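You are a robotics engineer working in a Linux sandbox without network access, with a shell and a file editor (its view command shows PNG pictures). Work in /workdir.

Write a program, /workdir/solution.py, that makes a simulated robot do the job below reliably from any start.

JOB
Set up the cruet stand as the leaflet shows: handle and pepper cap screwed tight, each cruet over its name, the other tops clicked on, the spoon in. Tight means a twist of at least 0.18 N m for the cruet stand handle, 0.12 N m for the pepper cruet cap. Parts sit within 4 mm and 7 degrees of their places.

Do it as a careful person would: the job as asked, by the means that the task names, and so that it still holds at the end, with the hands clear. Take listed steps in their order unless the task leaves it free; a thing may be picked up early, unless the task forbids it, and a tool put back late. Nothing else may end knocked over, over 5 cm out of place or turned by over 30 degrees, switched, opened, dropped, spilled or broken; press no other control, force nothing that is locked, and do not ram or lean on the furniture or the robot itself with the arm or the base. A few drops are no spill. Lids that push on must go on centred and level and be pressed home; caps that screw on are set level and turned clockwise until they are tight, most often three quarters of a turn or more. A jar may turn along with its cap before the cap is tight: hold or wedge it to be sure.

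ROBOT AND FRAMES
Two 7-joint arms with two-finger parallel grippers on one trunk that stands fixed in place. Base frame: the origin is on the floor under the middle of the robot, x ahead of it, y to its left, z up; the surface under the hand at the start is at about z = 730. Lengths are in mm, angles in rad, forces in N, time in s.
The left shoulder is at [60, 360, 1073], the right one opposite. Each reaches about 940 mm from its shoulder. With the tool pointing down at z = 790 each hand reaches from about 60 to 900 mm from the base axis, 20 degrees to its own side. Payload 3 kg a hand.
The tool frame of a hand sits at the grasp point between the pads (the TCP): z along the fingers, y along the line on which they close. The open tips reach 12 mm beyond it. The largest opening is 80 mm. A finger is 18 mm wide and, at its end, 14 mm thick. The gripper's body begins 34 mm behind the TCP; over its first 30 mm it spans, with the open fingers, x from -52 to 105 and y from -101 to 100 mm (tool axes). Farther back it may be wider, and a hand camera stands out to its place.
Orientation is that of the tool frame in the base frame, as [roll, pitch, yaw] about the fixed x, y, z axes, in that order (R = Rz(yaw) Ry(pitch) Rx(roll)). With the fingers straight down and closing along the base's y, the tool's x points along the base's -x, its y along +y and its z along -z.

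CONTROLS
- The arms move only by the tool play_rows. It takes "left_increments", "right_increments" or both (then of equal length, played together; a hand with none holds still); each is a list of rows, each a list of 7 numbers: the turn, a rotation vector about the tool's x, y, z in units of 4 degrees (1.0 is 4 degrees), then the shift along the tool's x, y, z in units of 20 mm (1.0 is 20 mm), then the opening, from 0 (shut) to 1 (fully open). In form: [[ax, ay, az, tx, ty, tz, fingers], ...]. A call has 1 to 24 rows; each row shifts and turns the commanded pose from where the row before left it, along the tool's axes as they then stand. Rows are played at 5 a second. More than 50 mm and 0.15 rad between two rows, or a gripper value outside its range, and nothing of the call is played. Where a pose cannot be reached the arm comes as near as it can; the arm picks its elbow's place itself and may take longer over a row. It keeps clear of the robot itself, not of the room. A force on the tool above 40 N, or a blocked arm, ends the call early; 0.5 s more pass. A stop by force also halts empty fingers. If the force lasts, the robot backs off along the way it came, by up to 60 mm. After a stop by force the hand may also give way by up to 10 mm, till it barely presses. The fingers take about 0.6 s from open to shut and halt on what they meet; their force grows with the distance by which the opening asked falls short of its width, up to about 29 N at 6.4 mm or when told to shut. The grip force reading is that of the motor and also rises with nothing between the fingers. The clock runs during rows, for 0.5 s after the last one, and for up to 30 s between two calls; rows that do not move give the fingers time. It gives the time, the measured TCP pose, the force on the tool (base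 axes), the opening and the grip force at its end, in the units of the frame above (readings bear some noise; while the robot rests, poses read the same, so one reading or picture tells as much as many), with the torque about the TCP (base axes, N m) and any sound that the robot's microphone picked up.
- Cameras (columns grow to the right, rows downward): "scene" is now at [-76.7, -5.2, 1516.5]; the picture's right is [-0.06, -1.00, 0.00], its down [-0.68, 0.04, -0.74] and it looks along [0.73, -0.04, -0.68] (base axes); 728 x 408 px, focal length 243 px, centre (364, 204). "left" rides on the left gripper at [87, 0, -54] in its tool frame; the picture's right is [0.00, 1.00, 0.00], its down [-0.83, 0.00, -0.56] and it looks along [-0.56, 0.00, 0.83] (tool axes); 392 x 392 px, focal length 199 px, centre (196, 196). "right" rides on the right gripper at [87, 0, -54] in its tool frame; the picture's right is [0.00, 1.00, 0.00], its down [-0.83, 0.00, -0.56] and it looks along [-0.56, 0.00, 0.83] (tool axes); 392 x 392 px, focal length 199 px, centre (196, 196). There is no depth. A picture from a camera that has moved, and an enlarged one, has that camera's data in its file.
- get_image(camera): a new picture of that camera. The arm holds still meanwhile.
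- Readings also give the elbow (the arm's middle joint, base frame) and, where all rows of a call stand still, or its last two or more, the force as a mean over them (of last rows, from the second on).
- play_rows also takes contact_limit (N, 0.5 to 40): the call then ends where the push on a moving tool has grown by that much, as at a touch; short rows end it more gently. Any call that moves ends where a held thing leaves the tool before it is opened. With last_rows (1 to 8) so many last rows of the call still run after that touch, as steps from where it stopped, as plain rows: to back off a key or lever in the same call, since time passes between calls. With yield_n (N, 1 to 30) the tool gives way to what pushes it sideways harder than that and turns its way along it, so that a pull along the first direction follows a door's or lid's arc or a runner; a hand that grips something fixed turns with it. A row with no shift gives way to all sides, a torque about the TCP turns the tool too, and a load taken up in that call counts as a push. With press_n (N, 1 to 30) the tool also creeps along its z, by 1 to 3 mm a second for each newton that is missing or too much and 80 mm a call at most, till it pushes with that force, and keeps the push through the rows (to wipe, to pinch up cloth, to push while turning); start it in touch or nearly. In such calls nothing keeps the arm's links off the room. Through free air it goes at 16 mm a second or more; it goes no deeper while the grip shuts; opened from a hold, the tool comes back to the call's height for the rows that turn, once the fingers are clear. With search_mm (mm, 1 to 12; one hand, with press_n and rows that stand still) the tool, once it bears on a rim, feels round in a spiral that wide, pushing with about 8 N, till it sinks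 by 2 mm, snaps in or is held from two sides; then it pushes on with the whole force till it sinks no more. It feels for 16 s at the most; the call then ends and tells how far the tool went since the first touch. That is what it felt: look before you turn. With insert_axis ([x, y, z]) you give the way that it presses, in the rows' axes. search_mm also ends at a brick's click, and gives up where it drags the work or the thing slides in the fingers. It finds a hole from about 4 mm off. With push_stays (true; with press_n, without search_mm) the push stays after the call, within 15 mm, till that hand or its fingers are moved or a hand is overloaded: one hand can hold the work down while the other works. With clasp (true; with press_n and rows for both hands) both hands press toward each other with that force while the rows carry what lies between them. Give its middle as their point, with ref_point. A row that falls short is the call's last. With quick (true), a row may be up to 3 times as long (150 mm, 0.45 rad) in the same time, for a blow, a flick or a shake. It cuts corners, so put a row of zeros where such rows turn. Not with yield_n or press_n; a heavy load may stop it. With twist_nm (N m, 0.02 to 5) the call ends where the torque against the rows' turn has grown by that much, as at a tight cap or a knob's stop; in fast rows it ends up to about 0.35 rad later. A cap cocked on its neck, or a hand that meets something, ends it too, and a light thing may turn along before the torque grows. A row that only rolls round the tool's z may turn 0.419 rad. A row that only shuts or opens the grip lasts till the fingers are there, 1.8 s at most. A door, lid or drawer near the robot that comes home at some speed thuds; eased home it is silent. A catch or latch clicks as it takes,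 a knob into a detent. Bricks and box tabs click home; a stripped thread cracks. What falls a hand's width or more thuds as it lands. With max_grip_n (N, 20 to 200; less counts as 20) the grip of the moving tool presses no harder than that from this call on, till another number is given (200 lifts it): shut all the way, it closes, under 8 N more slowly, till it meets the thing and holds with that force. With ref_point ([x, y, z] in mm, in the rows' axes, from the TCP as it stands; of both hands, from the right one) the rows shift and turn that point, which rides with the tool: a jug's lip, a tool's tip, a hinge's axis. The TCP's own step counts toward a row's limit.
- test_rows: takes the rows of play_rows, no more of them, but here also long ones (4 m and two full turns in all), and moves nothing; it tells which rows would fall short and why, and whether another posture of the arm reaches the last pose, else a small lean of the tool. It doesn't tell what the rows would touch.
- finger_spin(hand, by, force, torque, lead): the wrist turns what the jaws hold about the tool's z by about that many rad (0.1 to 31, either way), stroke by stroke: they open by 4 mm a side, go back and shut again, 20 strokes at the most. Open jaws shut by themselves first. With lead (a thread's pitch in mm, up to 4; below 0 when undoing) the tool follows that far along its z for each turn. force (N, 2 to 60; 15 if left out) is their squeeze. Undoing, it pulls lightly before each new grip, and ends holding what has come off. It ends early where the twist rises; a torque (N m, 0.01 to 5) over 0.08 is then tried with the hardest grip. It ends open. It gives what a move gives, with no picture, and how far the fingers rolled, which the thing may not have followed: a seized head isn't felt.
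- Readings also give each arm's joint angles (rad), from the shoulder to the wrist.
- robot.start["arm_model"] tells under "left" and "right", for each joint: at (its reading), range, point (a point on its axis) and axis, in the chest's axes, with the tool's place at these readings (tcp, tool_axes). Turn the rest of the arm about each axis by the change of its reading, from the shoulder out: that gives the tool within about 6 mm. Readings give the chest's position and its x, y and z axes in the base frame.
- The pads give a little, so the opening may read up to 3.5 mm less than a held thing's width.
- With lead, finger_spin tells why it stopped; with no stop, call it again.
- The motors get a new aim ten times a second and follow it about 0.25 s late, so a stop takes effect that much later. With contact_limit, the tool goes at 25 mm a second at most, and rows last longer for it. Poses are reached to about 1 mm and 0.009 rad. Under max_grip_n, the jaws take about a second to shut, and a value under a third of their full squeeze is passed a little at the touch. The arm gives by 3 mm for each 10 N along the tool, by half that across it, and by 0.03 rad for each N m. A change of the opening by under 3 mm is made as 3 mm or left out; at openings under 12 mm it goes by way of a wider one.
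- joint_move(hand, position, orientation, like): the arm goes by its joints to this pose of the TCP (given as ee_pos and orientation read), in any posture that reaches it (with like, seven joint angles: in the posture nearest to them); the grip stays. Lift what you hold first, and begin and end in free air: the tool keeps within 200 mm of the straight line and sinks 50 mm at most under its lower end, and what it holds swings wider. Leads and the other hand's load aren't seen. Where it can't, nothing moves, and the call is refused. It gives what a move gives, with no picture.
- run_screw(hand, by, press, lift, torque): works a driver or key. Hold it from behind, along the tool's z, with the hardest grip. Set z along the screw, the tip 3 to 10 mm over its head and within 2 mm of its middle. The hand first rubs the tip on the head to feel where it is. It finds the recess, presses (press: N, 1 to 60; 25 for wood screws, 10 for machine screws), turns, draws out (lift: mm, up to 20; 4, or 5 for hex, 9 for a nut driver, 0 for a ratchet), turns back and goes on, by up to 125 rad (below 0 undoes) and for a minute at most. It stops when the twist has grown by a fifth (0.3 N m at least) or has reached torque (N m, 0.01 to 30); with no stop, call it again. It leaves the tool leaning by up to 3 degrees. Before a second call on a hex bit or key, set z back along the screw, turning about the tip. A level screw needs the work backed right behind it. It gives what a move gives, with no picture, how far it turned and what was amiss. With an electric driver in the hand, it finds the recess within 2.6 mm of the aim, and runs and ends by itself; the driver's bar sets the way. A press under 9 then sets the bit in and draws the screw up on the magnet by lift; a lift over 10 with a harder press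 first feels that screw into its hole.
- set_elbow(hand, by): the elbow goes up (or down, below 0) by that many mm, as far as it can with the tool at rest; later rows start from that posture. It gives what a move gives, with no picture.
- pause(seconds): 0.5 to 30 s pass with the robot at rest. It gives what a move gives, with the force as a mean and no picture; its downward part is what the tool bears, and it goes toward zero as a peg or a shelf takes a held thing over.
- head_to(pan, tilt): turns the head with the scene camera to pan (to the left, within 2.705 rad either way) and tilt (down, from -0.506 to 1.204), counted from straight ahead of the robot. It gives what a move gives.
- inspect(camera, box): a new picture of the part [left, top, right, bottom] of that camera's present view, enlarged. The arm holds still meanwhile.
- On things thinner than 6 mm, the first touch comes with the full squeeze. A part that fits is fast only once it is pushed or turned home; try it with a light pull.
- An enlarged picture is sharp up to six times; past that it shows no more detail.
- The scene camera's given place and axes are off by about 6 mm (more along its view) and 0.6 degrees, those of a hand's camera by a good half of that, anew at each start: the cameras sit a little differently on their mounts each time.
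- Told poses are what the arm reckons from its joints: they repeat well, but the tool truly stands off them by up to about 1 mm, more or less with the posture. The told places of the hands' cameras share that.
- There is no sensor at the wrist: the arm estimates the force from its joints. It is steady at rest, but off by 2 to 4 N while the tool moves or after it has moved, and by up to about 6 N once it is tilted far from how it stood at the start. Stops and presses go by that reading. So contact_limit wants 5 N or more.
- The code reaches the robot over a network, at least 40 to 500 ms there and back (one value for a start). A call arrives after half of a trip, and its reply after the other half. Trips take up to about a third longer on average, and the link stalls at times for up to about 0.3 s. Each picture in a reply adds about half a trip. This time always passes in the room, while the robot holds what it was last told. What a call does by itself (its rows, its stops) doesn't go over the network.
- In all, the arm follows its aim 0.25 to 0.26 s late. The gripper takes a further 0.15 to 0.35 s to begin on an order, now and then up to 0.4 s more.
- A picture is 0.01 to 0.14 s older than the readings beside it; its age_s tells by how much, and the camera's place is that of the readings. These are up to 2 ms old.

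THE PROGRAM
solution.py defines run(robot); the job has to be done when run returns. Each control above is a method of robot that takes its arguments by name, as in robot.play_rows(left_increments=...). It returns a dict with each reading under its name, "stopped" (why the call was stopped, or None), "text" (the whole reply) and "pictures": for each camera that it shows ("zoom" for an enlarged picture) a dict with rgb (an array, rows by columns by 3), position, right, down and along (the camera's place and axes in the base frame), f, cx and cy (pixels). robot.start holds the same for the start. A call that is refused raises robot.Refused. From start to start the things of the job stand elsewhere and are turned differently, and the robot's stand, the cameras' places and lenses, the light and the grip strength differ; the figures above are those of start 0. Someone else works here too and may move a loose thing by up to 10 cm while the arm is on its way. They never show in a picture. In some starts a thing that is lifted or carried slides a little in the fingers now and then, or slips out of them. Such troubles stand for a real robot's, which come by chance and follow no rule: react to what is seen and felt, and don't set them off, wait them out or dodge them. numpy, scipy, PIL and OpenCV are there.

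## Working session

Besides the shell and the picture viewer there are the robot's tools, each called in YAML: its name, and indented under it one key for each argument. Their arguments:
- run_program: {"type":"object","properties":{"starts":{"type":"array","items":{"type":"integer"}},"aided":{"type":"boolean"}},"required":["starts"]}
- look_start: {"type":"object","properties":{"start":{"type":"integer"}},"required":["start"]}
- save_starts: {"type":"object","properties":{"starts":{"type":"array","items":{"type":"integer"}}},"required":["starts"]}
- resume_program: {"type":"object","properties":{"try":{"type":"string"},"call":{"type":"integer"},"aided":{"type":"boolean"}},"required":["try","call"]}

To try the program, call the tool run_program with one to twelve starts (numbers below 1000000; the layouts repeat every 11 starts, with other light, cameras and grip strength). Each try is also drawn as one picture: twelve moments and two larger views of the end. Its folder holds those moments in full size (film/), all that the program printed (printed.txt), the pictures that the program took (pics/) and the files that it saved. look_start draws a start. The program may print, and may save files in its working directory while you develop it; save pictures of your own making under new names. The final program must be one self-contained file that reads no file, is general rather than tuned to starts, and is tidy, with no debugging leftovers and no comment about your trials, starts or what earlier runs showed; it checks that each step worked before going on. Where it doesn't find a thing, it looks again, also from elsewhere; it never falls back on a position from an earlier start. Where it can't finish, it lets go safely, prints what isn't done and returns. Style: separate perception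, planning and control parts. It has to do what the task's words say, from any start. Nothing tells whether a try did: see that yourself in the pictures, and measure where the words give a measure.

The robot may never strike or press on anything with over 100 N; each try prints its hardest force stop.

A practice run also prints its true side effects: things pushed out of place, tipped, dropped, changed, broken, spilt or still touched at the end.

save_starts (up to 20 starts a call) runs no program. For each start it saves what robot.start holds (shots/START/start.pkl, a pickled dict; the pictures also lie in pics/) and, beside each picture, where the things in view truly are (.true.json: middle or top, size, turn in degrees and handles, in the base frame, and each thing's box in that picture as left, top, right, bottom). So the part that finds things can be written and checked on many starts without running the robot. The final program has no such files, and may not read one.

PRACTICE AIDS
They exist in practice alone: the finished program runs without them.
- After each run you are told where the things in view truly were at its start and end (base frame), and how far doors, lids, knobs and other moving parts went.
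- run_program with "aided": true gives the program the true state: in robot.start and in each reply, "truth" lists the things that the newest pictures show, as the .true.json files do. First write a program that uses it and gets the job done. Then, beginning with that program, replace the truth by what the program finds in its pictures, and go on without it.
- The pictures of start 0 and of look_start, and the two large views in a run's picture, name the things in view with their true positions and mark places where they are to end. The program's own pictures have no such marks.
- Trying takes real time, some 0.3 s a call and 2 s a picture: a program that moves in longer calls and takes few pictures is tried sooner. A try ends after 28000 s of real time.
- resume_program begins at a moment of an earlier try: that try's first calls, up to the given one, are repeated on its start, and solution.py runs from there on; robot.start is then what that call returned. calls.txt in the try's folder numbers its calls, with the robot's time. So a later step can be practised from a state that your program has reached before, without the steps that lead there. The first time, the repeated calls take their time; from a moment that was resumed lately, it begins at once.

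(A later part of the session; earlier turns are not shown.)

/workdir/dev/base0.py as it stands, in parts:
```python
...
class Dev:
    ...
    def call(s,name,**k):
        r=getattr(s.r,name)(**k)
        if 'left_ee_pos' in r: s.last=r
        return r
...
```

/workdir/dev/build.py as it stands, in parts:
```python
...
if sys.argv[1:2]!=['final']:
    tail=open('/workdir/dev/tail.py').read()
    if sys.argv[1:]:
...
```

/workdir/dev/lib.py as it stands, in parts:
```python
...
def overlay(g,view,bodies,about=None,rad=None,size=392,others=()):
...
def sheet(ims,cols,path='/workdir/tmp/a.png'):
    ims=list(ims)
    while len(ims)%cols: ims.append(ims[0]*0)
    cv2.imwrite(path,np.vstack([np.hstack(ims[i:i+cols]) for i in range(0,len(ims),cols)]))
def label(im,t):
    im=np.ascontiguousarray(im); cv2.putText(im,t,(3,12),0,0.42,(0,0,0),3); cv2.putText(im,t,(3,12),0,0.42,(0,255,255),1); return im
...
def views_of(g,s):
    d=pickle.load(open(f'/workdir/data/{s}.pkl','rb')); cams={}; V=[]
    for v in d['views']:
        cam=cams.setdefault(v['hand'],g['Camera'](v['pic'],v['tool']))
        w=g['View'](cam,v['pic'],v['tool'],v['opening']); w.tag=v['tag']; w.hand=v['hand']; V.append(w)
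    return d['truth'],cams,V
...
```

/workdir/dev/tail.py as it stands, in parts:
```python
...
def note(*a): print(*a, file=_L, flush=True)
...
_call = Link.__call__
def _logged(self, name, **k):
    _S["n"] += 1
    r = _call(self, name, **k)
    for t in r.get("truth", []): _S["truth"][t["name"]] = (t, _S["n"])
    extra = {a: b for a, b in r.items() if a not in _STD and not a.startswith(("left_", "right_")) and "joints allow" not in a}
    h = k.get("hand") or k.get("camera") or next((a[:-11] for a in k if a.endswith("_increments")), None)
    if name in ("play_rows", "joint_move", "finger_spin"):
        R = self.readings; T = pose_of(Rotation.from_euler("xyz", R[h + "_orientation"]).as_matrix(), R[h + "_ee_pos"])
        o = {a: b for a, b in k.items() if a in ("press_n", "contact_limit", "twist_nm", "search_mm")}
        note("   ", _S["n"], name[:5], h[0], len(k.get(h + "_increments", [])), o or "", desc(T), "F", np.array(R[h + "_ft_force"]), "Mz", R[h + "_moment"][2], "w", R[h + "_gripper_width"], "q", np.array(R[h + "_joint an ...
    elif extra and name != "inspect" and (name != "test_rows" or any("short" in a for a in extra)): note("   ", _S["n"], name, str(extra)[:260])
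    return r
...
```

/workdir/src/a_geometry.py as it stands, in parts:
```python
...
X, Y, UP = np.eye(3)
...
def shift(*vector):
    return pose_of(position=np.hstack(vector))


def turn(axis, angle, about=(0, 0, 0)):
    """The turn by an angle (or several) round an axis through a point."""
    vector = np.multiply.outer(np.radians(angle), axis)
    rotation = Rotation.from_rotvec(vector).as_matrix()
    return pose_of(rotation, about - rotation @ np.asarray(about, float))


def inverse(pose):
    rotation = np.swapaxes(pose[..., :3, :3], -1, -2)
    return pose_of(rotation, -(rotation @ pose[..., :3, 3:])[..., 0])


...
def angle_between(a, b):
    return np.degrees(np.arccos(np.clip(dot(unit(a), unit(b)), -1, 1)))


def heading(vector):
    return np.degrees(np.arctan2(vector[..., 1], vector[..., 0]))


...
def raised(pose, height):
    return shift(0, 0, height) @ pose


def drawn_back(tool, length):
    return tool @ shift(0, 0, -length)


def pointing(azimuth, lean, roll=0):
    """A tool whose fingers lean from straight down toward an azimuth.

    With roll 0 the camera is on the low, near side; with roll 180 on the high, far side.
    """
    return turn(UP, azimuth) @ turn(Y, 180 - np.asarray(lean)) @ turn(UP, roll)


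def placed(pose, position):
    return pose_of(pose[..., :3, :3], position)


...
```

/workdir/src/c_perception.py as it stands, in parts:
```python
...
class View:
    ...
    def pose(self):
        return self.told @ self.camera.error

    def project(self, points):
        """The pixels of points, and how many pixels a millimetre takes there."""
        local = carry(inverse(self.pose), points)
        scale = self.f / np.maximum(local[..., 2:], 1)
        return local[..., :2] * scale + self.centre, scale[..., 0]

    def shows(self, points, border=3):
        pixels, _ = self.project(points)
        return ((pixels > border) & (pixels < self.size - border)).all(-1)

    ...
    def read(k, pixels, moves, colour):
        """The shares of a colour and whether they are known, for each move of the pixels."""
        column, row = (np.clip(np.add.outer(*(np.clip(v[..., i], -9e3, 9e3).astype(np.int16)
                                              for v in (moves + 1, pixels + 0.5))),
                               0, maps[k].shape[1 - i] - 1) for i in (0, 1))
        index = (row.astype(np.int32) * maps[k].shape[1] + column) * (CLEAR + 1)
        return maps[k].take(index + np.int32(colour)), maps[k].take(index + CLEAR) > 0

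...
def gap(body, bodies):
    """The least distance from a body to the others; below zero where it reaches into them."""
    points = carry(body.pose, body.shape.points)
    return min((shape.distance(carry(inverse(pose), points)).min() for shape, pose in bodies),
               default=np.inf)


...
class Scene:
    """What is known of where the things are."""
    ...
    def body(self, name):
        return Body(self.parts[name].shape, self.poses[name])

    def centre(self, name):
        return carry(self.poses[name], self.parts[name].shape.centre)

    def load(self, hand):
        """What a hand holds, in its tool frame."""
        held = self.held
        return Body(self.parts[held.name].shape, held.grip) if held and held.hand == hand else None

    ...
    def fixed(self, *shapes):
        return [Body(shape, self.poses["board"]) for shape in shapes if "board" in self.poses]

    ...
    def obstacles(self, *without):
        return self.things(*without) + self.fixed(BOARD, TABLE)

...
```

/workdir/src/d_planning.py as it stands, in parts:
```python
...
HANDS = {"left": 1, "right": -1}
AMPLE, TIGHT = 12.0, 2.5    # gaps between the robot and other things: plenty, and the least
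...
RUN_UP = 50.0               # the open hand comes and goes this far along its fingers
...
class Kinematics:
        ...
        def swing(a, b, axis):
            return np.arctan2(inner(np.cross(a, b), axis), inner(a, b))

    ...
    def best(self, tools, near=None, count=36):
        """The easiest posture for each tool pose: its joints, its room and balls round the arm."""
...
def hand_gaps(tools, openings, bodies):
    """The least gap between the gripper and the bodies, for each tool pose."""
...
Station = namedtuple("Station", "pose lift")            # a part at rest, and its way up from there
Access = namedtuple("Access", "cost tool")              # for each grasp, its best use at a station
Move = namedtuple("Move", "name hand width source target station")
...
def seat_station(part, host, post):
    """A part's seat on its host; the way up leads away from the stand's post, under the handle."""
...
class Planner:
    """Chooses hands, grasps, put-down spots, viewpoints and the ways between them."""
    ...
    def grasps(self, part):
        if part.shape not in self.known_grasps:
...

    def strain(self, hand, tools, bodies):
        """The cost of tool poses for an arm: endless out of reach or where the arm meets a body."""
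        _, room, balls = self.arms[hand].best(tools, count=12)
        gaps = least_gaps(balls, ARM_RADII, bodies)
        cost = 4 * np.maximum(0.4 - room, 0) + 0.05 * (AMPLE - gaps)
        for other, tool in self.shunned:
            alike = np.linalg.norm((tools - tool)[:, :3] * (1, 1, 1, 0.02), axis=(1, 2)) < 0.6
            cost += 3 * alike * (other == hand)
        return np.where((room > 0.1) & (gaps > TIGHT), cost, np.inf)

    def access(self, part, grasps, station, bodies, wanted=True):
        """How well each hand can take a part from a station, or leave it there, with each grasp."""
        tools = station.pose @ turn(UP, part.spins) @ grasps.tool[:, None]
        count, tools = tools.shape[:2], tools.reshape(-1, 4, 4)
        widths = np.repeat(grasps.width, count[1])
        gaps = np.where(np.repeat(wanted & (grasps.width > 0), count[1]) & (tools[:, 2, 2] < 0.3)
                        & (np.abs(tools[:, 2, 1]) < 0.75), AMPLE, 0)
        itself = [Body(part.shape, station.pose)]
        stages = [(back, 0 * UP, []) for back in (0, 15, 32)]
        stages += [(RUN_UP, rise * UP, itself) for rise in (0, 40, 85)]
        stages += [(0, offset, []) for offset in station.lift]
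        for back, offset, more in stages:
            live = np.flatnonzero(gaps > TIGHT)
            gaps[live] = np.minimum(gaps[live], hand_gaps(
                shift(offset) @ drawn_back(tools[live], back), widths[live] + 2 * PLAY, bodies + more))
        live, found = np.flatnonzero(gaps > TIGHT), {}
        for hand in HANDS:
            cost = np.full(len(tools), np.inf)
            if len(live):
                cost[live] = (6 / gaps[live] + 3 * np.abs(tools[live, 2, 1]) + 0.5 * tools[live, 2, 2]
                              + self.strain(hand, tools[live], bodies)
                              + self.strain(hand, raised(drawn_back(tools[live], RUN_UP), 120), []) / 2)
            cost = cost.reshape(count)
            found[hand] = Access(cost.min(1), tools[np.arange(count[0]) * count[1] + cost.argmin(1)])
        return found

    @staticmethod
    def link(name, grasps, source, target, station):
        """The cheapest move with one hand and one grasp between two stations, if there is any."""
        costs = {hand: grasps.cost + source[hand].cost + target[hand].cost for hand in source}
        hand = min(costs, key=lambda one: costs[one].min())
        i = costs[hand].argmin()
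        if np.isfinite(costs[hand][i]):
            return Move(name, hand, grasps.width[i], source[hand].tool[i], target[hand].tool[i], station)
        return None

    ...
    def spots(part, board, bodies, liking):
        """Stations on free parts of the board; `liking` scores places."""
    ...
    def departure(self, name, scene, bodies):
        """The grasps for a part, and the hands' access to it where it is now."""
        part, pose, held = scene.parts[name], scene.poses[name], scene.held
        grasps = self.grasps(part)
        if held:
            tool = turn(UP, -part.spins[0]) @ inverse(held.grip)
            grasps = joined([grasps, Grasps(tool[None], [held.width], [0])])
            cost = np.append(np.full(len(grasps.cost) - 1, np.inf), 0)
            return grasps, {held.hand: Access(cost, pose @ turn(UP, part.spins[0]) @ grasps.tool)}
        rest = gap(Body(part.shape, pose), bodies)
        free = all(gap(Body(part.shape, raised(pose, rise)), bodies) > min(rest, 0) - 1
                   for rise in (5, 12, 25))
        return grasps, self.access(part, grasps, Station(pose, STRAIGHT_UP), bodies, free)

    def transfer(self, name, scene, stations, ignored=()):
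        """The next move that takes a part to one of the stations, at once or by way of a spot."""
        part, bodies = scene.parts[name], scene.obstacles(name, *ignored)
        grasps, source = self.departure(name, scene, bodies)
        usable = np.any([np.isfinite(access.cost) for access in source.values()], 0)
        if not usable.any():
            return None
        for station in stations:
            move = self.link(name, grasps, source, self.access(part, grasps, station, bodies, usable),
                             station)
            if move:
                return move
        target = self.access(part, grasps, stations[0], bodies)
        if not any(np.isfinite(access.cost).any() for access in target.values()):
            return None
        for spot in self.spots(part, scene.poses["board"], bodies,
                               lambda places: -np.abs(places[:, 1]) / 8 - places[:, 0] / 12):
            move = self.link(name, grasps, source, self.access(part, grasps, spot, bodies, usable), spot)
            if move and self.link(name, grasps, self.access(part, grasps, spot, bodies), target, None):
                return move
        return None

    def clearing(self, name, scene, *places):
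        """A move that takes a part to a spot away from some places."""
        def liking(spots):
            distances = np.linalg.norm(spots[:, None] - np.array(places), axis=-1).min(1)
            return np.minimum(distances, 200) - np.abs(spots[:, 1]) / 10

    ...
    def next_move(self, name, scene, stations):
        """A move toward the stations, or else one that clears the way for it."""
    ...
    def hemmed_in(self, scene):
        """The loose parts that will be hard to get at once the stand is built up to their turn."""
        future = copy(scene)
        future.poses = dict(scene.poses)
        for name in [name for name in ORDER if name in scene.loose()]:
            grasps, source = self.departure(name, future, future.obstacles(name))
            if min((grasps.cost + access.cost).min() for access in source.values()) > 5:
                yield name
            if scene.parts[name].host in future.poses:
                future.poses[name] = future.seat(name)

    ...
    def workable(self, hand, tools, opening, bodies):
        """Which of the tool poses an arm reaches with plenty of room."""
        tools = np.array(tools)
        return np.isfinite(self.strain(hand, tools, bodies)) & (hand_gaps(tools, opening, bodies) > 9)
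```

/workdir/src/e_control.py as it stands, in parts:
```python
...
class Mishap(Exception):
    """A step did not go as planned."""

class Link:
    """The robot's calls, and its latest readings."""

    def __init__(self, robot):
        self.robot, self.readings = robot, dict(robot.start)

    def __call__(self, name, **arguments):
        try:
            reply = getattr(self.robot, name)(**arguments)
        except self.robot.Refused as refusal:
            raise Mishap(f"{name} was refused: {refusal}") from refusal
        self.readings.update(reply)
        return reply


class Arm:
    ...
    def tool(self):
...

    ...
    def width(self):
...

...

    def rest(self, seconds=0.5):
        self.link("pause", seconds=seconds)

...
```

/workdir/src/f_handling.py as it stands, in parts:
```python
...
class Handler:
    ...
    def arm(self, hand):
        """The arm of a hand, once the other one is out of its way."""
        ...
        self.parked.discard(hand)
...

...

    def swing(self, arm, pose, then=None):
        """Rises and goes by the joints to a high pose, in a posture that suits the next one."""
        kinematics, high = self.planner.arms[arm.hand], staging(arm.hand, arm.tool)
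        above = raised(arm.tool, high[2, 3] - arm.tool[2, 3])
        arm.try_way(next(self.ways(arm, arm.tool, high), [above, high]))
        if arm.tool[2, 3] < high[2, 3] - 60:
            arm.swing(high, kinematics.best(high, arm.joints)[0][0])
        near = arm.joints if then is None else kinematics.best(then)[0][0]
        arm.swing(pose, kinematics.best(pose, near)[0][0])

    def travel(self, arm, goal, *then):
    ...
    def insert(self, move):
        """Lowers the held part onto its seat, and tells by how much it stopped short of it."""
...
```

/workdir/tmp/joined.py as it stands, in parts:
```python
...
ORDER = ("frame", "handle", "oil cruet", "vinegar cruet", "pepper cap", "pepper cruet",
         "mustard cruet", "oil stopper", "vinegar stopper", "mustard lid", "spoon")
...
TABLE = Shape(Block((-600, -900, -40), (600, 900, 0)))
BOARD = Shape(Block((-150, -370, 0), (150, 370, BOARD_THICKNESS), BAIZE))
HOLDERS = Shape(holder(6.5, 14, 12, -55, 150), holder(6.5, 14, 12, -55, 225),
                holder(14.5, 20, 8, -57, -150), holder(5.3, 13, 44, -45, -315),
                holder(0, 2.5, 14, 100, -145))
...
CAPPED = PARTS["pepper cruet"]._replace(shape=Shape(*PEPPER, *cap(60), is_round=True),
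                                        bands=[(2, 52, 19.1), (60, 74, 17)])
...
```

run_program:
  starts: [0]
  aided: true

```text
start 0: the program ran to its end; ended at 626 s after 343 calls; force stops 0; side effects: cr handle is still touched; picture: runs/026_start0/film.png
truly, at the start (base frame, mm): cruet stand base middle [741.0, -47.0, 782.0], turned -91.0 degrees; cruet ring frame middle [839.0, -381.0, 752.0], turned 88.0 degrees; oil cruet middle [793.0, 218.0, 784.0], turned -1.0 degrees; vinegar cruet middle [622.0, 205.0, 784.0], turned -77.0 degrees; pepper cruet middle [873.0, 84.0, 777.0], turned 131.0 degrees; mustard cruet middle [870.0, -26.0, 774.0], turned 7.0 degrees; mustard spoon middle [851.0, -253.0, 751.0], turned -92.0 degrees; cruet stand handle middle [665.0, -277.0, 749.0], turned 36.0 degrees; oil stopper middle [705.0, 306.0, 752.0], turned 164.0 degrees; vinegar stopper middle [765.0, 67.0, 752.0], turned -2.0 degrees; pepper cruet cap middle [753.0, -216.0, 755.0], turned 173.0 degrees; mustard cruet lid middle [603.0, -395.0, 750.0], turned -141.0 degrees; green baize board middle [741.0, -47.0, 758.0], turned -91.0 degrees
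truly, at the end (base frame, mm): cruet stand base middle [741.0, -47.0, 782.0], turned -91.0 degrees; cruet ring frame middle [741.0, -48.0, 797.0], turned 179.0 degrees; oil cruet middle [793.0, 218.0, 784.0], turned -1.0 degrees; vinegar cruet middle [622.0, 205.0, 784.0], turned -77.0 degrees; pepper cruet middle [855.0, 131.0, 777.0], turned 117.0 degrees; mustard cruet middle [755.0, 153.0, 774.0], turned -8.0 degrees; mustard spoon middle [851.0, -253.0, 751.0], turned -92.0 degrees; cruet stand handle middle [594.0, -277.0, 1090.0], turned 36.0 degrees; oil stopper middle [705.0, 306.0, 752.0], turned 164.0 degrees; vinegar stopper middle [858.0, 271.0, 752.0], turned -84.0 degrees; pepper cruet cap middle [753.0, -216.0, 755.0], turned 173.0 degrees; mustard cruet lid middle [603.0, -395.0, 750.0], turned -141.0 degrees; green baize board middle [741.0, -47.0, 758.0], turned -91.0 degrees
frame short -0.5
Toward the handle in its place: joint_move was refused: it found no way there; nothing moved.
```

```bash
cd /workdir && cat > dev/lg.sh <<'EOF'
#!/bin/bash
# lg.sh run [from-pattern] : condensed log
f=$(ls -d /workdir/runs/$1*)/log.txt
sed -n "/${2:-.}/,\$p" $f | grep -vE '^    look' | grep -vE '^    [0-9]+ play_ [lr] [0-9]+  \[.*\]  *$' | cut -c1-${3:-200}
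EOF
chmod +x dev/lg.sh; dev/lg.sh 026 | grep -v ' joint ' | head -120; tail -8 runs/026_start0/log.txt | cut -c1-250
```

```text
===== the things found (0,) call 0 [0s]
calibrate left [16s]
calibrate right [55s]
survey [98s]
   track_stand True s0.60 err [ 1.  -0.9 -0.9] t0/0 y-1/-91@0
   find frame True s0.75 err [ 0.7 -0.8 -0.4] t0/0 y-2/88@0
   find mustard lid True s0.67 err [ 1.1 -1.4 -0.9] t0/0 y0/-141@0
   find oil stopper True s0.64 err [ 0.6 -0.1 -0.1] t82/82 y123/164@0
   find vinegar stopper True s0.77 err [ 0.4 -0.2 -0.3] t91/91 y171/-2@0
   find oil cruet True s0.61 err [ 0.4 -0.8 -0.9] t0/0 y-0/-1@0
   find vinegar cruet True s0.47 err [ 1.  -0.2 -0.9] t0/0 y0/-77@0
   find handle True s0.74 err [ 0.6 -0.6 -0.2] t92/92 y37/36@0
   find spoon True s0.75 err [ 1.7 -1.6 -0.5] t95/95 y-93/-92@0
   find mustard cruet True s0.70 err [ 1.4 -0.8 -0.9] t0/0 y0/7@0
   find pepper cap True s0.51 err [ 1.6 -0.5 -0.9] t0/0 y-74/173@0
   find pepper cruet True s0.40 err [ 0.7 -1.3 -0.9] t0/0 y0/131@0
===== room made (0,) call 152 [180s]
study pepper cruet [192s]
   find pepper cruet True s0.38 err [ 0.2 -1.6 -0.9] t0/0 y-152/131@0
pick_up pepper cruet left [871.7  82.8 787.4] az-17 l30 r180 -> [854.3 130.8 787.4] az-30 l30 r180 [214s]
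   refit pepper cruet True s0.40 err [ 0.3 -1.4 -0.9] t0/0 y-152/131@0
   refit pepper cruet True s0.43 err [ 0.5 -1.5 -0.9] t0/0 y-152/131@0
    176 play_ l 10 {'contact_limit': 8} [867.8  84.4 793.6] az-18 l30 r180 F [-0.3 -0.4 -0.8] Mz 0.12 w 48.0 q [ 1.  -0.4  0.4 -2.9]  
    177 play_ l 2 {'contact_limit': 8} [872.1  82.6 787.6] az-16 l30 r180 F [-0.5 -0.7 -0.2] Mz 0.11 w 48.0 q [ 1.  -0.4  0.4 -2.9]  
   refit_held pepper cruet s0.40 seen 318 err [ 1.7 -0.5  1.1] t1/0 y-152/130@0 in tool [-21.5  -0.3  39.9] lean 30.6
put_down pepper cruet left [871.7  82.8 787.4] az-17 l30 r180 -> [854.3 130.8 787.4] az-30 l30 r180 [232s]
   refit_held pepper cruet s0.42 seen 310 err [ 1.  -1.1  0.9] t1/0 y-165/117@0 in tool [-21.6  -1.   39.5] lean 30.5
    188 play_ l 11 {'contact_limit': 6} [853.9 130.3 788.4] az-29 l30 r180 F [ 0.5  0.5 -0.3] Mz -0.06 w 37.2 q [ 1.2 -0.4  0.3 -3.2] stopped in row 11 (left hand): the force on the tool changed by as
let_go [239s]
study mustard cruet [240s]
   find mustard cruet True s0.81 err [ 0.8 -0.5 -0.9] t0/0 y0/7@0
pick_up mustard cruet right [869.1 -27.5 799.6] az30 l40 r180 -> [754.1 151.4 799.6] az15 l40 r180 [251s]
   refit mustard cruet True s0.81 err [ 0.6 -0.9 -0.9] t0/0 y0/7@0
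   refit mustard cruet True s0.80 err [ 0.4 -1.  -0.9] t0/0 y-0/7@0
    212 play_ r 9 {'contact_limit': 8} [864.8 -30.2 805.2] az30 l40 r180 F [-0.7 -1.2  0.1] Mz -0.02 w 48.0 q [ 1.  -0.1  0.2 -3.3]  
    213 play_ r 2 {'contact_limit': 8} [868.4 -27.5 799.7] az30 l40 r180 F [-0.7 -0.8 -1. ] Mz -0.04 w 48.0 q [ 1.  -0.1  0.2 -3.3]  
   refit_held mustard cruet s0.65 seen 235 err [-0.7 -0.4 -0.4] t0/0 y0/8@0 in tool [-35.9  -0.5  46.6] lean 39.4
put_down mustard cruet right [869.1 -27.5 799.6] az30 l40 r180 -> [754.1 151.4 799.6] az15 l40 r180 [268s]
   refit_held mustard cruet s0.75 seen 235 err [0.2 0.1 0.3] t1/0 y-15/-8@0 in tool [-36.   -0.6  46.4] lean 39.6
    224 play_ r 11 {'contact_limit': 6} [753.9 151.3 800.6] az15 l40 r180 F [-0.2 -0.6  0.1] Mz 0.01 w 37.2 q [ 1.1 -0.   0.2 -2.5] stopped in row 11 (right hand): the force on the tool changed by as 
let_go [275s]
study vinegar stopper [277s]
   find vinegar stopper True s0.75 err [ 0.3 -0.3 -0.3] t91/91 y171/-2@0
pick_up vinegar stopper left [765.5  67.7 760.5] az81 l9 r180 -> [859.3 270.  760.5] az-0 l9 r180 [287s]
   refit vinegar stopper True s0.79 err [ 0.2 -0.  -0.3] t91/91 y171/-2@0
   refit vinegar stopper True s0.81 err [ 0.3  0.2 -0.3] t91/91 y171/-2@0
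    247 play_ l 10 {'contact_limit': 8} [765.7  67.2 768.4] az82 l9 r180 F [-1.4 -0.3  0.2] Mz -0.13 w 31.2 q [ 1.  -0.   1.  -1.3]  
    248 play_ l 2 {'contact_limit': 8} [765.5  68.1 760.8] az82 l9 r180 F [-0.7  0.3 -0.2] Mz -0.01 w 31.2 q [ 1.  -0.   1.  -1.3]  
   refit_held vinegar stopper s0.82 seen 74 err [ 0.7  0.2 -1. ] t92/91 y172/1@0 in tool [-23.3   0.9   4.3] lean 100.7
put_down vinegar stopper left [765.5  67.7 760.5] az81 l9 r180 -> [859.3 270.  760.5] az-0 l9 r180 [299s]
   refit_held vinegar stopper s0.83 seen 71 err [ 0.7 -0.8 -1.5] t91/91 y91/-84@0 in tool [-22.8  -0.    4.9] lean 100.8
    259 play_ l 11 {'contact_limit': 6} [858.3 270.3 760.4] az-1 l10 r180 F [-0.7  0.7  0.9] Mz -0.14 w 19.6 q [ 1.  -0.2  0.8 -2.9] stopped in row 11 (left hand): the force on the tool changed by as 
let_go [307s]
===== the frame in its place (0,) call 261 [309s]
study frame [309s]
   find frame True s0.73 err [-0.  -0.7 -0.4] t0/0 y-2/88@0
pick_up frame right [ 838.9 -381.7  764.6] az-92 l0 r0 -> [742.  -47.9 809.6] az179 l0 r0 [329s]
   refit frame True s0.70 err [-0.3 -0.3 -0.4] t0/0 y-2/88@0
   refit frame True s0.69 err [-0.4 -0.1 -0.4] t0/0 y-2/88@0
    288 play_ r 10 {'contact_limit': 8} [ 838.5 -381.9  771.8] az-92 l0 r0 F [ 0.2 -0.3  0.3] Mz -0.04 w 30.4 q [1.  0.3 1.  1.5]  
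    289 play_ r 2 {'contact_limit': 8} [ 838.4 -380.9  764.8] az-92 l0 r0 F [ 0.  -0.7  0.8] Mz -0.01 w 30.4 q [0.9 0.3 1.  1.5]  
   refit_held frame s0.59 seen 811 err [ 0.1 -0.5 -1. ] t1/1 y-2/88@0 in tool [-0.7 -0.3 23.9] lean 0.1
insert frame right [ 838.4 -380.8  794.4] az-92 l0 r0 -> [741.4 -47.5 810. ] az-1 l0 r0 [349s]
   refit_held frame s0.65 seen 407 err [ 1.1 -0.7 -1.7] t1/0 y89/179@0 in tool [-1.7 -0.3 24.4] lean 1.5
   track_stand True s0.52 err [ 0.3 -1.6 -0.9] t0/0 y-1/-91@0
   track_stand True s0.52 err [ 0.3 -1.6 -0.9] t0/0 y-1/-91@0
   refit_held frame s0.57 seen 696 err [ 0.3 -0.8 -1.5] t2/1 y89/179@0 in tool [-0.6 -0.4 23.9] lean -0.2
   track_stand True s0.53 err [ 0.7 -1.6 -0.9] t0/0 y-1/-91@0
   track_stand True s0.53 err [ 0.5 -1.6 -0.9] t0/0 y-1/-91@0
   refit_held frame s0.56 seen 765 err [ 1.1 -1.4 -1.4] t0/1 y89/179@0 in tool [-0.7 -0.3 24. ] lean -0.2
   track_stand True s0.52 err [ 0.9 -1.8 -0.9] t0/0 y-1/-91@0
   track_stand True s0.53 err [ 0.5 -1.6 -0.9] t0/0 y-1/-91@0
    306 play_ r 22 {'contact_limit': 6} [741.  -48.3 809.6] az-1 l0 r0 F [-0.1 -0.4  1.5] Mz 0.07 w 20.8 q [ 1.3 -0.1  0.9  0.5] stopped in row 22 (right hand): the force on the tool changed by as muc
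let_go [363s]
===== the handle in its place (0,) call 311 [366s]
study handle [366s]
   find handle True s0.71 err [ 0.4 -0.4 -0.2] t92/92 y37/36@0
pick_up handle right [ 640.7 -244.3  758. ] az127 l32 r180 -> [735.1 -53.  825.1] az34 l60 r0 [378s]
   refit handle True s0.65 err [ 0.1 -0.5 -0.2] t92/92 y37/36@0
   refit handle True s0.61 err [-0.  -0.9 -0.2] t92/92 y37/36@0
    335 play_ r 10 {'contact_limit': 8} [ 642.3 -247.5  764.5] az127 l32 r180 F [ 0.1 -0.2  0. ] Mz -0.08 w 27.6 q [1.7 0.4 1.  0.7]  
    336 play_ r 2 {'contact_limit': 8} [ 640.7 -245.3  758.1] az127 l32 r180 F [ 0.9  0.5 -0.2] Mz -0.07 w 27.6 q [1.7 0.4 1.  0.7]  
   refit_held handle s0.48 seen 137 err [-0.4 -1.5 -0.7] t92/92 y37/36@0 in tool [ 9.7 -0.5 15.2] lean -59.7
insert handle right [ 640.4 -245.1  787.9] az127 l32 r180 -> [734.4 -52.8 825.1] az34 l60 r0 [393s]
!!!!! MISHAP joint_move was refused: it found no way there; nothing moved
END [396s]
    337 play_ r 3  [ 640.8 -245.5  758.1] az127 l32 r180 F [ 0.6  0.3 -0.3] Mz -0.07 w 17.2 q [1.7 0.4 1.  0.7]  
    339 play_ r 4  [ 640.1 -245.1  787.6] az127 l32 r180 F [ 0.6 -1.2 -0.9] Mz -0.15 w 17.2 q [1.8 0.4 1.  0.7]  
    look 341 pic 68
   refit_held handle s0.48 seen 137 err [-0.4 -1.5 -0.7] t92/92 y37/36@0 in tool [ 9.7 -0.5 15.2] lean -59.7
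insert handle right [ 640.4 -245.1  787.9] az127 l32 r180 -> [734.4 -52.8 825.1] az34 l60 r0 [393s]
    342 play_ r 15  [ 569.4 -245.1 1099.9] az127 l32 r180 F [-0.8 -0.1 -1.5] Mz -0.15 w 17.2 q [1.9 0.5 1.5 0.9]  
!!!!! MISHAP joint_move was refused: it found no way there; nothing moved
END [396s]
```

```bash
cd /workdir && python - <<'EOF'
p='src/d_planning.py'; s=open(p).read()
s=s.replace('''Access = namedtuple("Access", "cost tool")              # for each grasp, its best use at a station''','''Access = namedtuple("Access", "cost tool joints")       # for each grasp and side, at a station''')
s=s.replace('''        """The cost of tool poses for an arm: endless out of reach or where the arm meets a body."""
        _, room, balls =''','''        """An arm's cost and joints at tool poses; no cost is higher than out of reach or blocked."""
        joints, room, balls =''').replace("return np.where((room > 0.1) & (gaps > TIGHT), cost, np.inf)","return np.where((room > 0.1) & (gaps > TIGHT), cost, np.inf), joints")
a=s.index("            cost = np.full(len(tools), np.inf)"); b=s.index("    @staticmethod\n    def spots")
s=s[:a]+'''            cost, joints = np.full(len(tools), np.inf), np.zeros((len(tools), 7))
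            if len(live):
                strain, joints[live] = self.strain(hand, tools[live], bodies)
                above, _ = self.strain(hand, raised(drawn_back(tools[live], RUN_UP), 100), [])
                cost[live] = (6 / gaps[live] + 3 * np.abs(tools[live, 2, 1]) + 0.5 * tools[live, 2, 2]
                              + strain + above / 2)
            found[hand] = Access(*(a.reshape(count + a.shape[1:]) for a in (cost, tools, joints)))
        return found

    @staticmethod
    def link(name, grasps, source, target, station):
        """The cheapest move with one hand and one grasp between two stations, if there is any."""
        least, move = np.inf, None
        for hand in source:
            a, b = source[hand], target[hand]
            costs = (grasps.cost[:, None, None] + a.cost[:, :, None] + b.cost[:, None]
                     + 0.2 * np.linalg.norm(a.joints[:, :, None] - b.joints[:, None], axis=-1))
            i, j, k = np.unravel_index(costs.argmin(), costs.shape)
            if costs[i, j, k] < least:
                least = costs[i, j, k]
                move = Move(name, hand, grasps.width[i], a.tool[i, j], b.tool[i, k], station)
        return move

'''+s[b:]
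s=s.replace('''            cost = np.append(np.full(len(grasps.cost) - 1, np.inf), 0)
            return grasps, {held.hand: Access(cost, pose @ turn(UP, part.spins[0]) @ grasps.tool)}
''','''            cost = np.append(np.full(len(grasps.cost) - 1, np.inf), 0)[:, None]
            tools = np.tile(pose @ inverse(held.grip), (len(cost), 1, 1, 1))
            joints = self.arms[held.hand].best(tools[0])[0]
            return grasps, {held.hand: Access(cost, tools, joints[None])}
''')
s=s.replace("usable = np.any([np.isfinite(access.cost) for access in source.values()], 0)","usable = np.any([np.isfinite(access.cost).any(1) for access in source.values()], 0)")
s=s.replace("if min((grasps.cost + access.cost).min() for","if min((grasps.cost[:, None] + access.cost).min() for")
s=s.replace("return np.isfinite(self.strain(hand, tools, bodies)) &","return np.isfinite(self.strain(hand, tools, bodies)[0]) &")
s=s.replace("return np.minimum(distances, 200) - np.abs(spots[:, 1]) / 10","return np.minimum(distances, 190) - np.abs(spots[:, 1]) / 10 - spots[:, 0] / 4")
open(p,'w').write(s)

p='src/f_handling.py'; s=open(p).read()
s=s.replace('''        arm.swing(pose, kinematics.best(pose, near)[0][0])
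''','''        joints = kinematics.best(pose, near)[0][0]
        if not arm.swing(pose, joints):
            plain = placed(pointing(0, 0), (520, HANDS[arm.hand] * 200, pose[2, 3] + 30))
            arm.swing(plain, kinematics.best(plain, (joints + arm.joints) / 2)[0][0])
            if not (arm.swing(pose, joints) or arm.swing(pose)):
                self.planner.shunned.append((arm.hand, pose if then is None else then))
                raise Mishap(f"the {arm.hand} arm found no way by its joints")
''')
open(p,'w').write(s)
p='src/e_control.py'; s=open(p).read()
a=s.index("    def swing(self"); b=s.index("    def rest(")
s=s[:a]+'''    def swing(self, pose, joints=None):
        """Goes to a pose by the joints, and tells whether the robot found a way."""
        angles = Rotation.from_matrix(pose[:3, :3]).as_euler("xyz")
        posture = {} if joints is None else {"like": joints.tolist()}
        try:
            reply = self.link("joint_move", hand=self.hand, position=pose[:3, 3].tolist(),
                              orientation=angles.tolist(), **posture)
        except Refusal:
            return False
        if reply["stopped"]:
            raise Mishap(f"the {self.hand} arm was stopped: {reply['stopped']}")
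        self.rest()
        return True

'''+s[b:]
s=s.replace('''class Link:''','''class Refusal(Mishap):
    """The robot would not carry out a call."""


class Link:''').replace('raise Mishap(f"{name} was refused','raise Refusal(f"{name} was refused')
open(p,'w').write(s)
p='dev/tail.py'; s=open(p).read()
s=s.replace('''    r = _call(self, name, **k)
''','''    try: r = _call(self, name, **k)
    except Refusal as e: note("   ", _S["n"], "REFUSED", e, k if name == "joint_move" else ""); raise
''')
open(p,'w').write(s)
EOF
tail -4 runs/026_start0/calls.txt
cat > tmp/p0.py <<'EOF'
import sys; sys.path.insert(0,'dev'); from lib import *
g=load(); globals().update(g)
st=pickle.load(open('shots/0/start.pkl','rb'))
P=Planner(st)
def S(L):
    s=Scene(); s.poses={k:v for k,v in pickle.load(open(f'tmp/w{L}.pkl','rb')).items() if k!='holders'}; return s
def desc(T):
    z=T[:3,2]; lean=angle_between(z,-UP); az=heading(z) if lean>1 else heading(-T[:3,0]); return 'az%.0f l%.0f r%d'%(az,lean,180*(T[2,0]>0.05))
EOF
cat > tmp/p1.py <<'EOF'
exec(open('tmp/p0.py').read())
def show(m,s,spot,t):
    G=inverse(s.poses[m.name])@m.source; ob=s.obstacles(m.name)
    print('  ',m.name,m.hand[0],'h%.0f'%G[2,3],desc(m.source),'->',desc(m.target),'SPOT %s t%.0f'%(m.station.pose[:2,3].round(),angle_between(m.station.pose[:3,2],UP)) if spot else '',hand_gaps(np.array([m.source,m.target]),m.width+10,ob).round(),'%.0fs'%(time.time()-t),flush=True)
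    s.poses[m.name]=m.station.pose
for L in map(int,sys.argv[1:]):
    s=S(L); print('layout',L)
    for n in list(P.hemmed_in(s)):
        t=time.time(); m=P.clearing(n,s,s.centre('base'))
        if m: show(m,s,1,t)
        else: print('   hemmed',n,'stays')
    print('   --')
    for n in ORDER:
        if n=='pepper cap': s.parts['pepper cruet']=CAPPED; del s.poses['pepper cap']; continue
        part=s.parts[n]
        for k in range(4):
            t=time.time(); stn=seat_station(part,s.poses[part.host],s.poses['base'][:3,3]); m=P.next_move(n,s,[stn])
            if m is None: print('  ',n,'NO PLAN %.0fs'%(time.time()-t)); s.poses[n]=stn.pose; break
            show(m,s,m.station is not stn,t)
            if m.station is stn: break
        s.on_stand.append(n)
        if n=='handle': s.poses[n]=s.poses['base']@shift(0,0,66)@turn(UP,90)
EOF
export OMP_NUM_THREADS=1 OPENBLAS_NUM_THREADS=1; (python tmp/p1.py 0 2 3 > tmp/o1 2>&1 &) ; sleep 2; python tmp/p1.py 5 8 9; sleep 15; cat tmp/o1
```

```text
339 620.0 s play_rows
340 621.2 s pause
341 621.5 s inspect
342 625.5 s play_rows
layout 5
   pepper cruet l h46 az-0 l20 r180 -> az-45 l20 r180 SPOT [ 741. -127.] t0 [12. 12.] 2s
   oil stopper l h29 az-110 l2 r0 -> az90 l2 r0 SPOT [620. 318.] t82 [10. 10.] 1s
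   hemmed spoon stays
   --
   frame r h25 az-41 l20 r180 -> az1 l20 r180  [12.  9.] 0s
   handle l h16 az97 l32 r180 -> az36 l60 r0  [4. 4.] 0s
   oil cruet l h82 az-90 l50 r180 -> az-104 l50 r180  [10.  8.] 2s
   vinegar cruet l h84 az75 l50 r180 -> az31 l50 r180  [12. 12.] 2s
   pepper cruet r h74 az105 l60 r180 -> az91 l60 r180  [12.  5.] 4s
   mustard cruet l h57 az-45 l70 r180 -> az-44 l70 r180  [12.  4.] 4s
   oil stopper l h32 az90 l22 r0 -> az-104 l60 r180  [7. 8.] 2s
   vinegar stopper l h26 az-95 l11 r0 -> az61 l80 r180  [7. 6.] 2s
   mustard lid r h18 az90 l50 r180 -> az-29 l50 r180  [3. 4.] 3s
   spoon NO PLAN 0s
layout 8
   pepper cruet l h46 az-15 l40 r180 -> az45 l40 r180 SPOT [635. 339.] t0 [12. 12.] 3s
   hemmed vinegar stopper stays
   hemmed spoon stays
   --
   frame r h25 az-6 l20 r180 -> az-0 l20 r180  [12.  9.] 0s
   handle r h16 az-121 l32 r180 -> az35 l60 r0  [4. 4.] 0s
   oil cruet l h82 az-75 l50 r180 -> az-105 l50 r180  [12.  8.] 2s
   vinegar cruet l h76 az-1 l0 r0 -> az15 l90 r180  [12. 12.] 3s
   pepper cruet r h72 az75 l60 r180 -> az90 l60 r180  [12.  4.] 3s
   mustard cruet l h58 az-15 l60 r180 -> az-45 l60 r180  [12.  4.] 2s
   oil stopper l h32 az-135 l22 r0 -> az-105 l60 r180  [7. 8.] 1s
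   vinegar stopper NO PLAN 1s
   mustard lid l h18 az-15 l50 r180 -> az-15 l50 r180  [5. 4.] 2s
   spoon NO PLAN 1s
layout 9
   pepper cruet l h46 az-0 l40 r180 -> az60 l40 r180 SPOT [683. 233.] t0 [12. 12.] 2s
   --
   frame r h25 az18 l20 r180 -> az1 l20 r180  [12.  9.] 0s
   handle r h11 az-97 l2 r0 -> az90 l2 r0 SPOT [ 849. -348.] t92 [8. 8.] 1s
   handle r h49 az90 l2 r0 -> az36 l90 r180  [5. 4.] 0s
   oil cruet l h82 az-90 l50 r180 -> az-89 l50 r180  [12.  5.] 2s
   vinegar cruet l h77 az-0 l10 r0 -> az1 l80 r180  [12. 11.] 3s
   pepper cruet r h74 az75 l60 r180 -> az106 l60 r180  [12.  8.] 3s
   mustard cruet l h60 az-30 l60 r180 -> az-59 l60 r180  [12.  4.] 2s
   oil stopper l h30 az-52 l32 r0 -> az-89 l50 r180  [8. 7.] 1s
   vinegar stopper l h28 az-95 l1 r0 -> az1 l90 r180  [8. 7.] 2s
   mustard lid r h18 az-83 l3 r0 -> az15 l0 r0 SPOT [635.   2.] t0 [3. 8.] 8s
   mustard lid l h18 az0 l50 r180 -> az-14 l50 r180  [5. 4.] 2s
   spoon r h56 az15 l5 r0 -> az1 l90 r180  [5. 4.] 1s
layout 0
   pepper cruet l h46 az-15 l30 r180 -> az45 l30 r180 SPOT [635. 136.] t0 [12. 12.] 4s
   mustard cruet l h61 az-15 l50 r180 -> az-150 l50 r180 SPOT [638. 276.] t0 [ 9. 12.] 3s
   vinegar stopper l h18 az81 l19 r180 -> az-90 l19 r180 SPOT [835. 143.] t91 [4. 4.] 1s
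   --
   frame r h24 az88 l0 r0 -> az89 l0 r0  [12.  9.] 0s
   handle r h16 az127 l32 r180 -> az34 l60 r0  [3. 4.] 0s
   oil cruet l h82 az-90 l50 r180 -> az-106 l50 r180  [12.  8.] 2s
   vinegar cruet r h84 az30 l50 r180 -> az29 l50 r180  [12. 12.] 2s
   pepper cruet r h74 az75 l60 r180 -> az104 l60 r180  [12.  8.] 4s
   mustard cruet r h58 az30 l60 r180 -> az-46 l60 r180  [12.  4.] 3s
   oil stopper l h30 az-146 l32 r0 -> az-91 l50 r180  [8. 7.] 2s
   vinegar stopper l h23 az-90 l29 r180 -> az-90 l29 r180 SPOT [633.  67.] t91 [6. 6.] 4s
   vinegar stopper r h27 az-90 l9 r180 -> az-1 l100 r180  [7. 7.] 1s
   mustard lid r h18 az-30 l50 r180 -> az-31 l50 r180  [5. 4.] 1s
   spoon r h56 az-2 l5 r0 -> az-16 l90 r180  [5. 4.] 1s
layout 2
   pepper cruet l h47 az-75 l0 r0 -> az-75 l0 r0 SPOT [614. 402.] t0 [12. 12.] 2s
   hemmed spoon stays
   --
   frame r h25 az-53 l10 r180 -> az0 l10 r180  [12.  9.] 0s
   handle r h8 az-174 l2 r0 -> az90 l2 r0 SPOT [ 814. -141.] t92 [7. 7.] 1s
   handle r h46 az90 l32 r0 -> az35 l60 r180  [ 4. 12.] 0s
   oil cruet l h83 az0 l20 r180 -> az-30 l20 r180 SPOT [614.  12.] t0 [12. 12.] 8s
   oil cruet l h82 az-75 l50 r180 -> az-105 l50 r180  [12.  8.] 3s
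   vinegar cruet l h84 az60 l50 r180 -> az30 l50 r180  [12. 12.] 2s
   pepper cruet l h70 az0 l20 r180 -> az-45 l20 r180 SPOT [ 754. -118.] t0 [12. 12.] 11s
   pepper cruet r h74 az90 l60 r180 -> az90 l60 r180  [12.  5.] 4s
   mustard cruet l h57 az0 l23 r0 -> az-45 l80 r180  [11.  5.] 1s
   oil stopper l h31 az53 l12 r0 -> az-105 l70 r180  [9. 8.] 1s
   vinegar stopper l h23 az-106 l29 r0 -> az-0 l29 r0 SPOT [ 733. -128.] t91 [5. 5.] 4s
   vinegar stopper r h26 az-180 l11 r0 -> az0 l80 r180  [7. 6.] 1s
   mustard lid r h11 az3 l36 r180 -> az-90 l20 r180 SPOT [ 754. -110.] t90 [ 4. 12.] 4s
   mustard lid r h12 az90 l20 r0 -> az-30 l70 r180  [12.  4.] 3s
   spoon NO PLAN 1s
layout 3
   pepper cruet l h47 az-0 l10 r180 -> az-45 l10 r180 SPOT [ 636. -180.] t0 [12. 12.] 2s
   hemmed vinegar stopper stays
   --
   frame r h25 az-17 l10 r180 -> az0 l10 r180  [12.  9.] 0s
   handle NO PLAN 2s
   oil cruet l h82 az-60 l50 r180 -> az-105 l50 r180  [12.  8.] 2s
```

```bash
cd /workdir && cat > tmp/p5.py <<'EOF'
exec(open('tmp/p0.py').read())
ims=[]
for L,n in ((2,'spoon'),(5,'spoon'),(8,'spoon'),(8,'vinegar stopper'),(3,'vinegar stopper'),(3,'handle')):
    s=S(L); B=s.body(n)
    near=sorted([(round(gap(B,[s.body(o)]),1),o) for o in s.poses if o not in (n,'board')]+[(round(gap(B,s.fixed(HOLDERS)),1),'holders')])[:2]
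    G,src=P.departure(n,s,s.obstacles(n)); G,src0=P.departure(n,s,s.fixed(BOARD,TABLE))
    print(L,n,s.centre(n).round(),'tilt %.0f az %.0f'%(angle_between(B.pose[:3,2],UP),heading(B.pose[:3,2])),[(float(a),b) for a,b in near],[int(np.isfinite(a.cost).sum()) for a in (*src.values(),*src0.values())])
    T,cams,V=views_of(g,L); cals=pickle.load(open('tmp/cals.pkl','rb'))
    for h in cams: cams[h].error,cams[h].gain,_=cals[L][h]
    v=max([v for v in V if v.tag=='survey' and v.shows(s.centre(n),20)],key=lambda v:v.project(s.centre(n))[1])
    ims.append(label(overlay(g,v,[B],s.centre(n),70,300),f'{L} {n}'))
sheet(ims,3)
EOF
export OMP_NUM_THREADS=1 OPENBLAS_NUM_THREADS=1; python tmp/p5.py; tail -9 tmp/o1
```

```text
2 spoon [625. -70. 751.] tilt 95 az -36 [(5.3, 'holders'), (23.2, 'pepper cap')] [0, 0, 17, 22]
5 spoon [ 727. -219.  752.] tilt 93 az 139 [(-3.8, 'holders'), (40.1, 'frame')] [0, 0, 4, 29]
8 spoon [ 674. -163.  751.] tilt 95 az 114 [(7.0, 'holders'), (9.4, 'mustard lid')] [0, 0, 8, 22]
8 vinegar stopper [716. 197. 753.] tilt 91 az 92 [(2.0, 'holders'), (60.0, 'base')] [0, 0, 59, 0]
3 vinegar stopper [701. 165. 752.] tilt 91 az 59 [(0.2, 'holders'), (38.6, 'base')] [0, 0, 59, 19]
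3 handle [ 901. -159.  747.] tilt 102 az 44 [(9.8, 'leaflet'), (49.1, 'frame')] [0, 4, 0, 10]
   handle NO PLAN 2s
   oil cruet l h82 az-60 l50 r180 -> az-105 l50 r180  [12.  8.] 2s
   vinegar cruet l h84 az75 l50 r180 -> az30 l50 r180  [12. 12.] 2s
   pepper cruet r h74 az120 l60 r180 -> az90 l60 r180  [12.  5.] 4s
   mustard cruet l h60 az-30 l60 r180 -> az-60 l60 r180  [12.  4.] 3s
   oil stopper l h32 az-84 l22 r0 -> az-105 l60 r180  [7. 8.] 2s
   vinegar stopper NO PLAN 1s
   mustard lid r h18 az121 l50 r180 -> az-45 l50 r180  [6. 4.] 2s
   spoon r h58 az-153 l5 r180 -> az-15 l100 r180  [5. 4.] 1s
```

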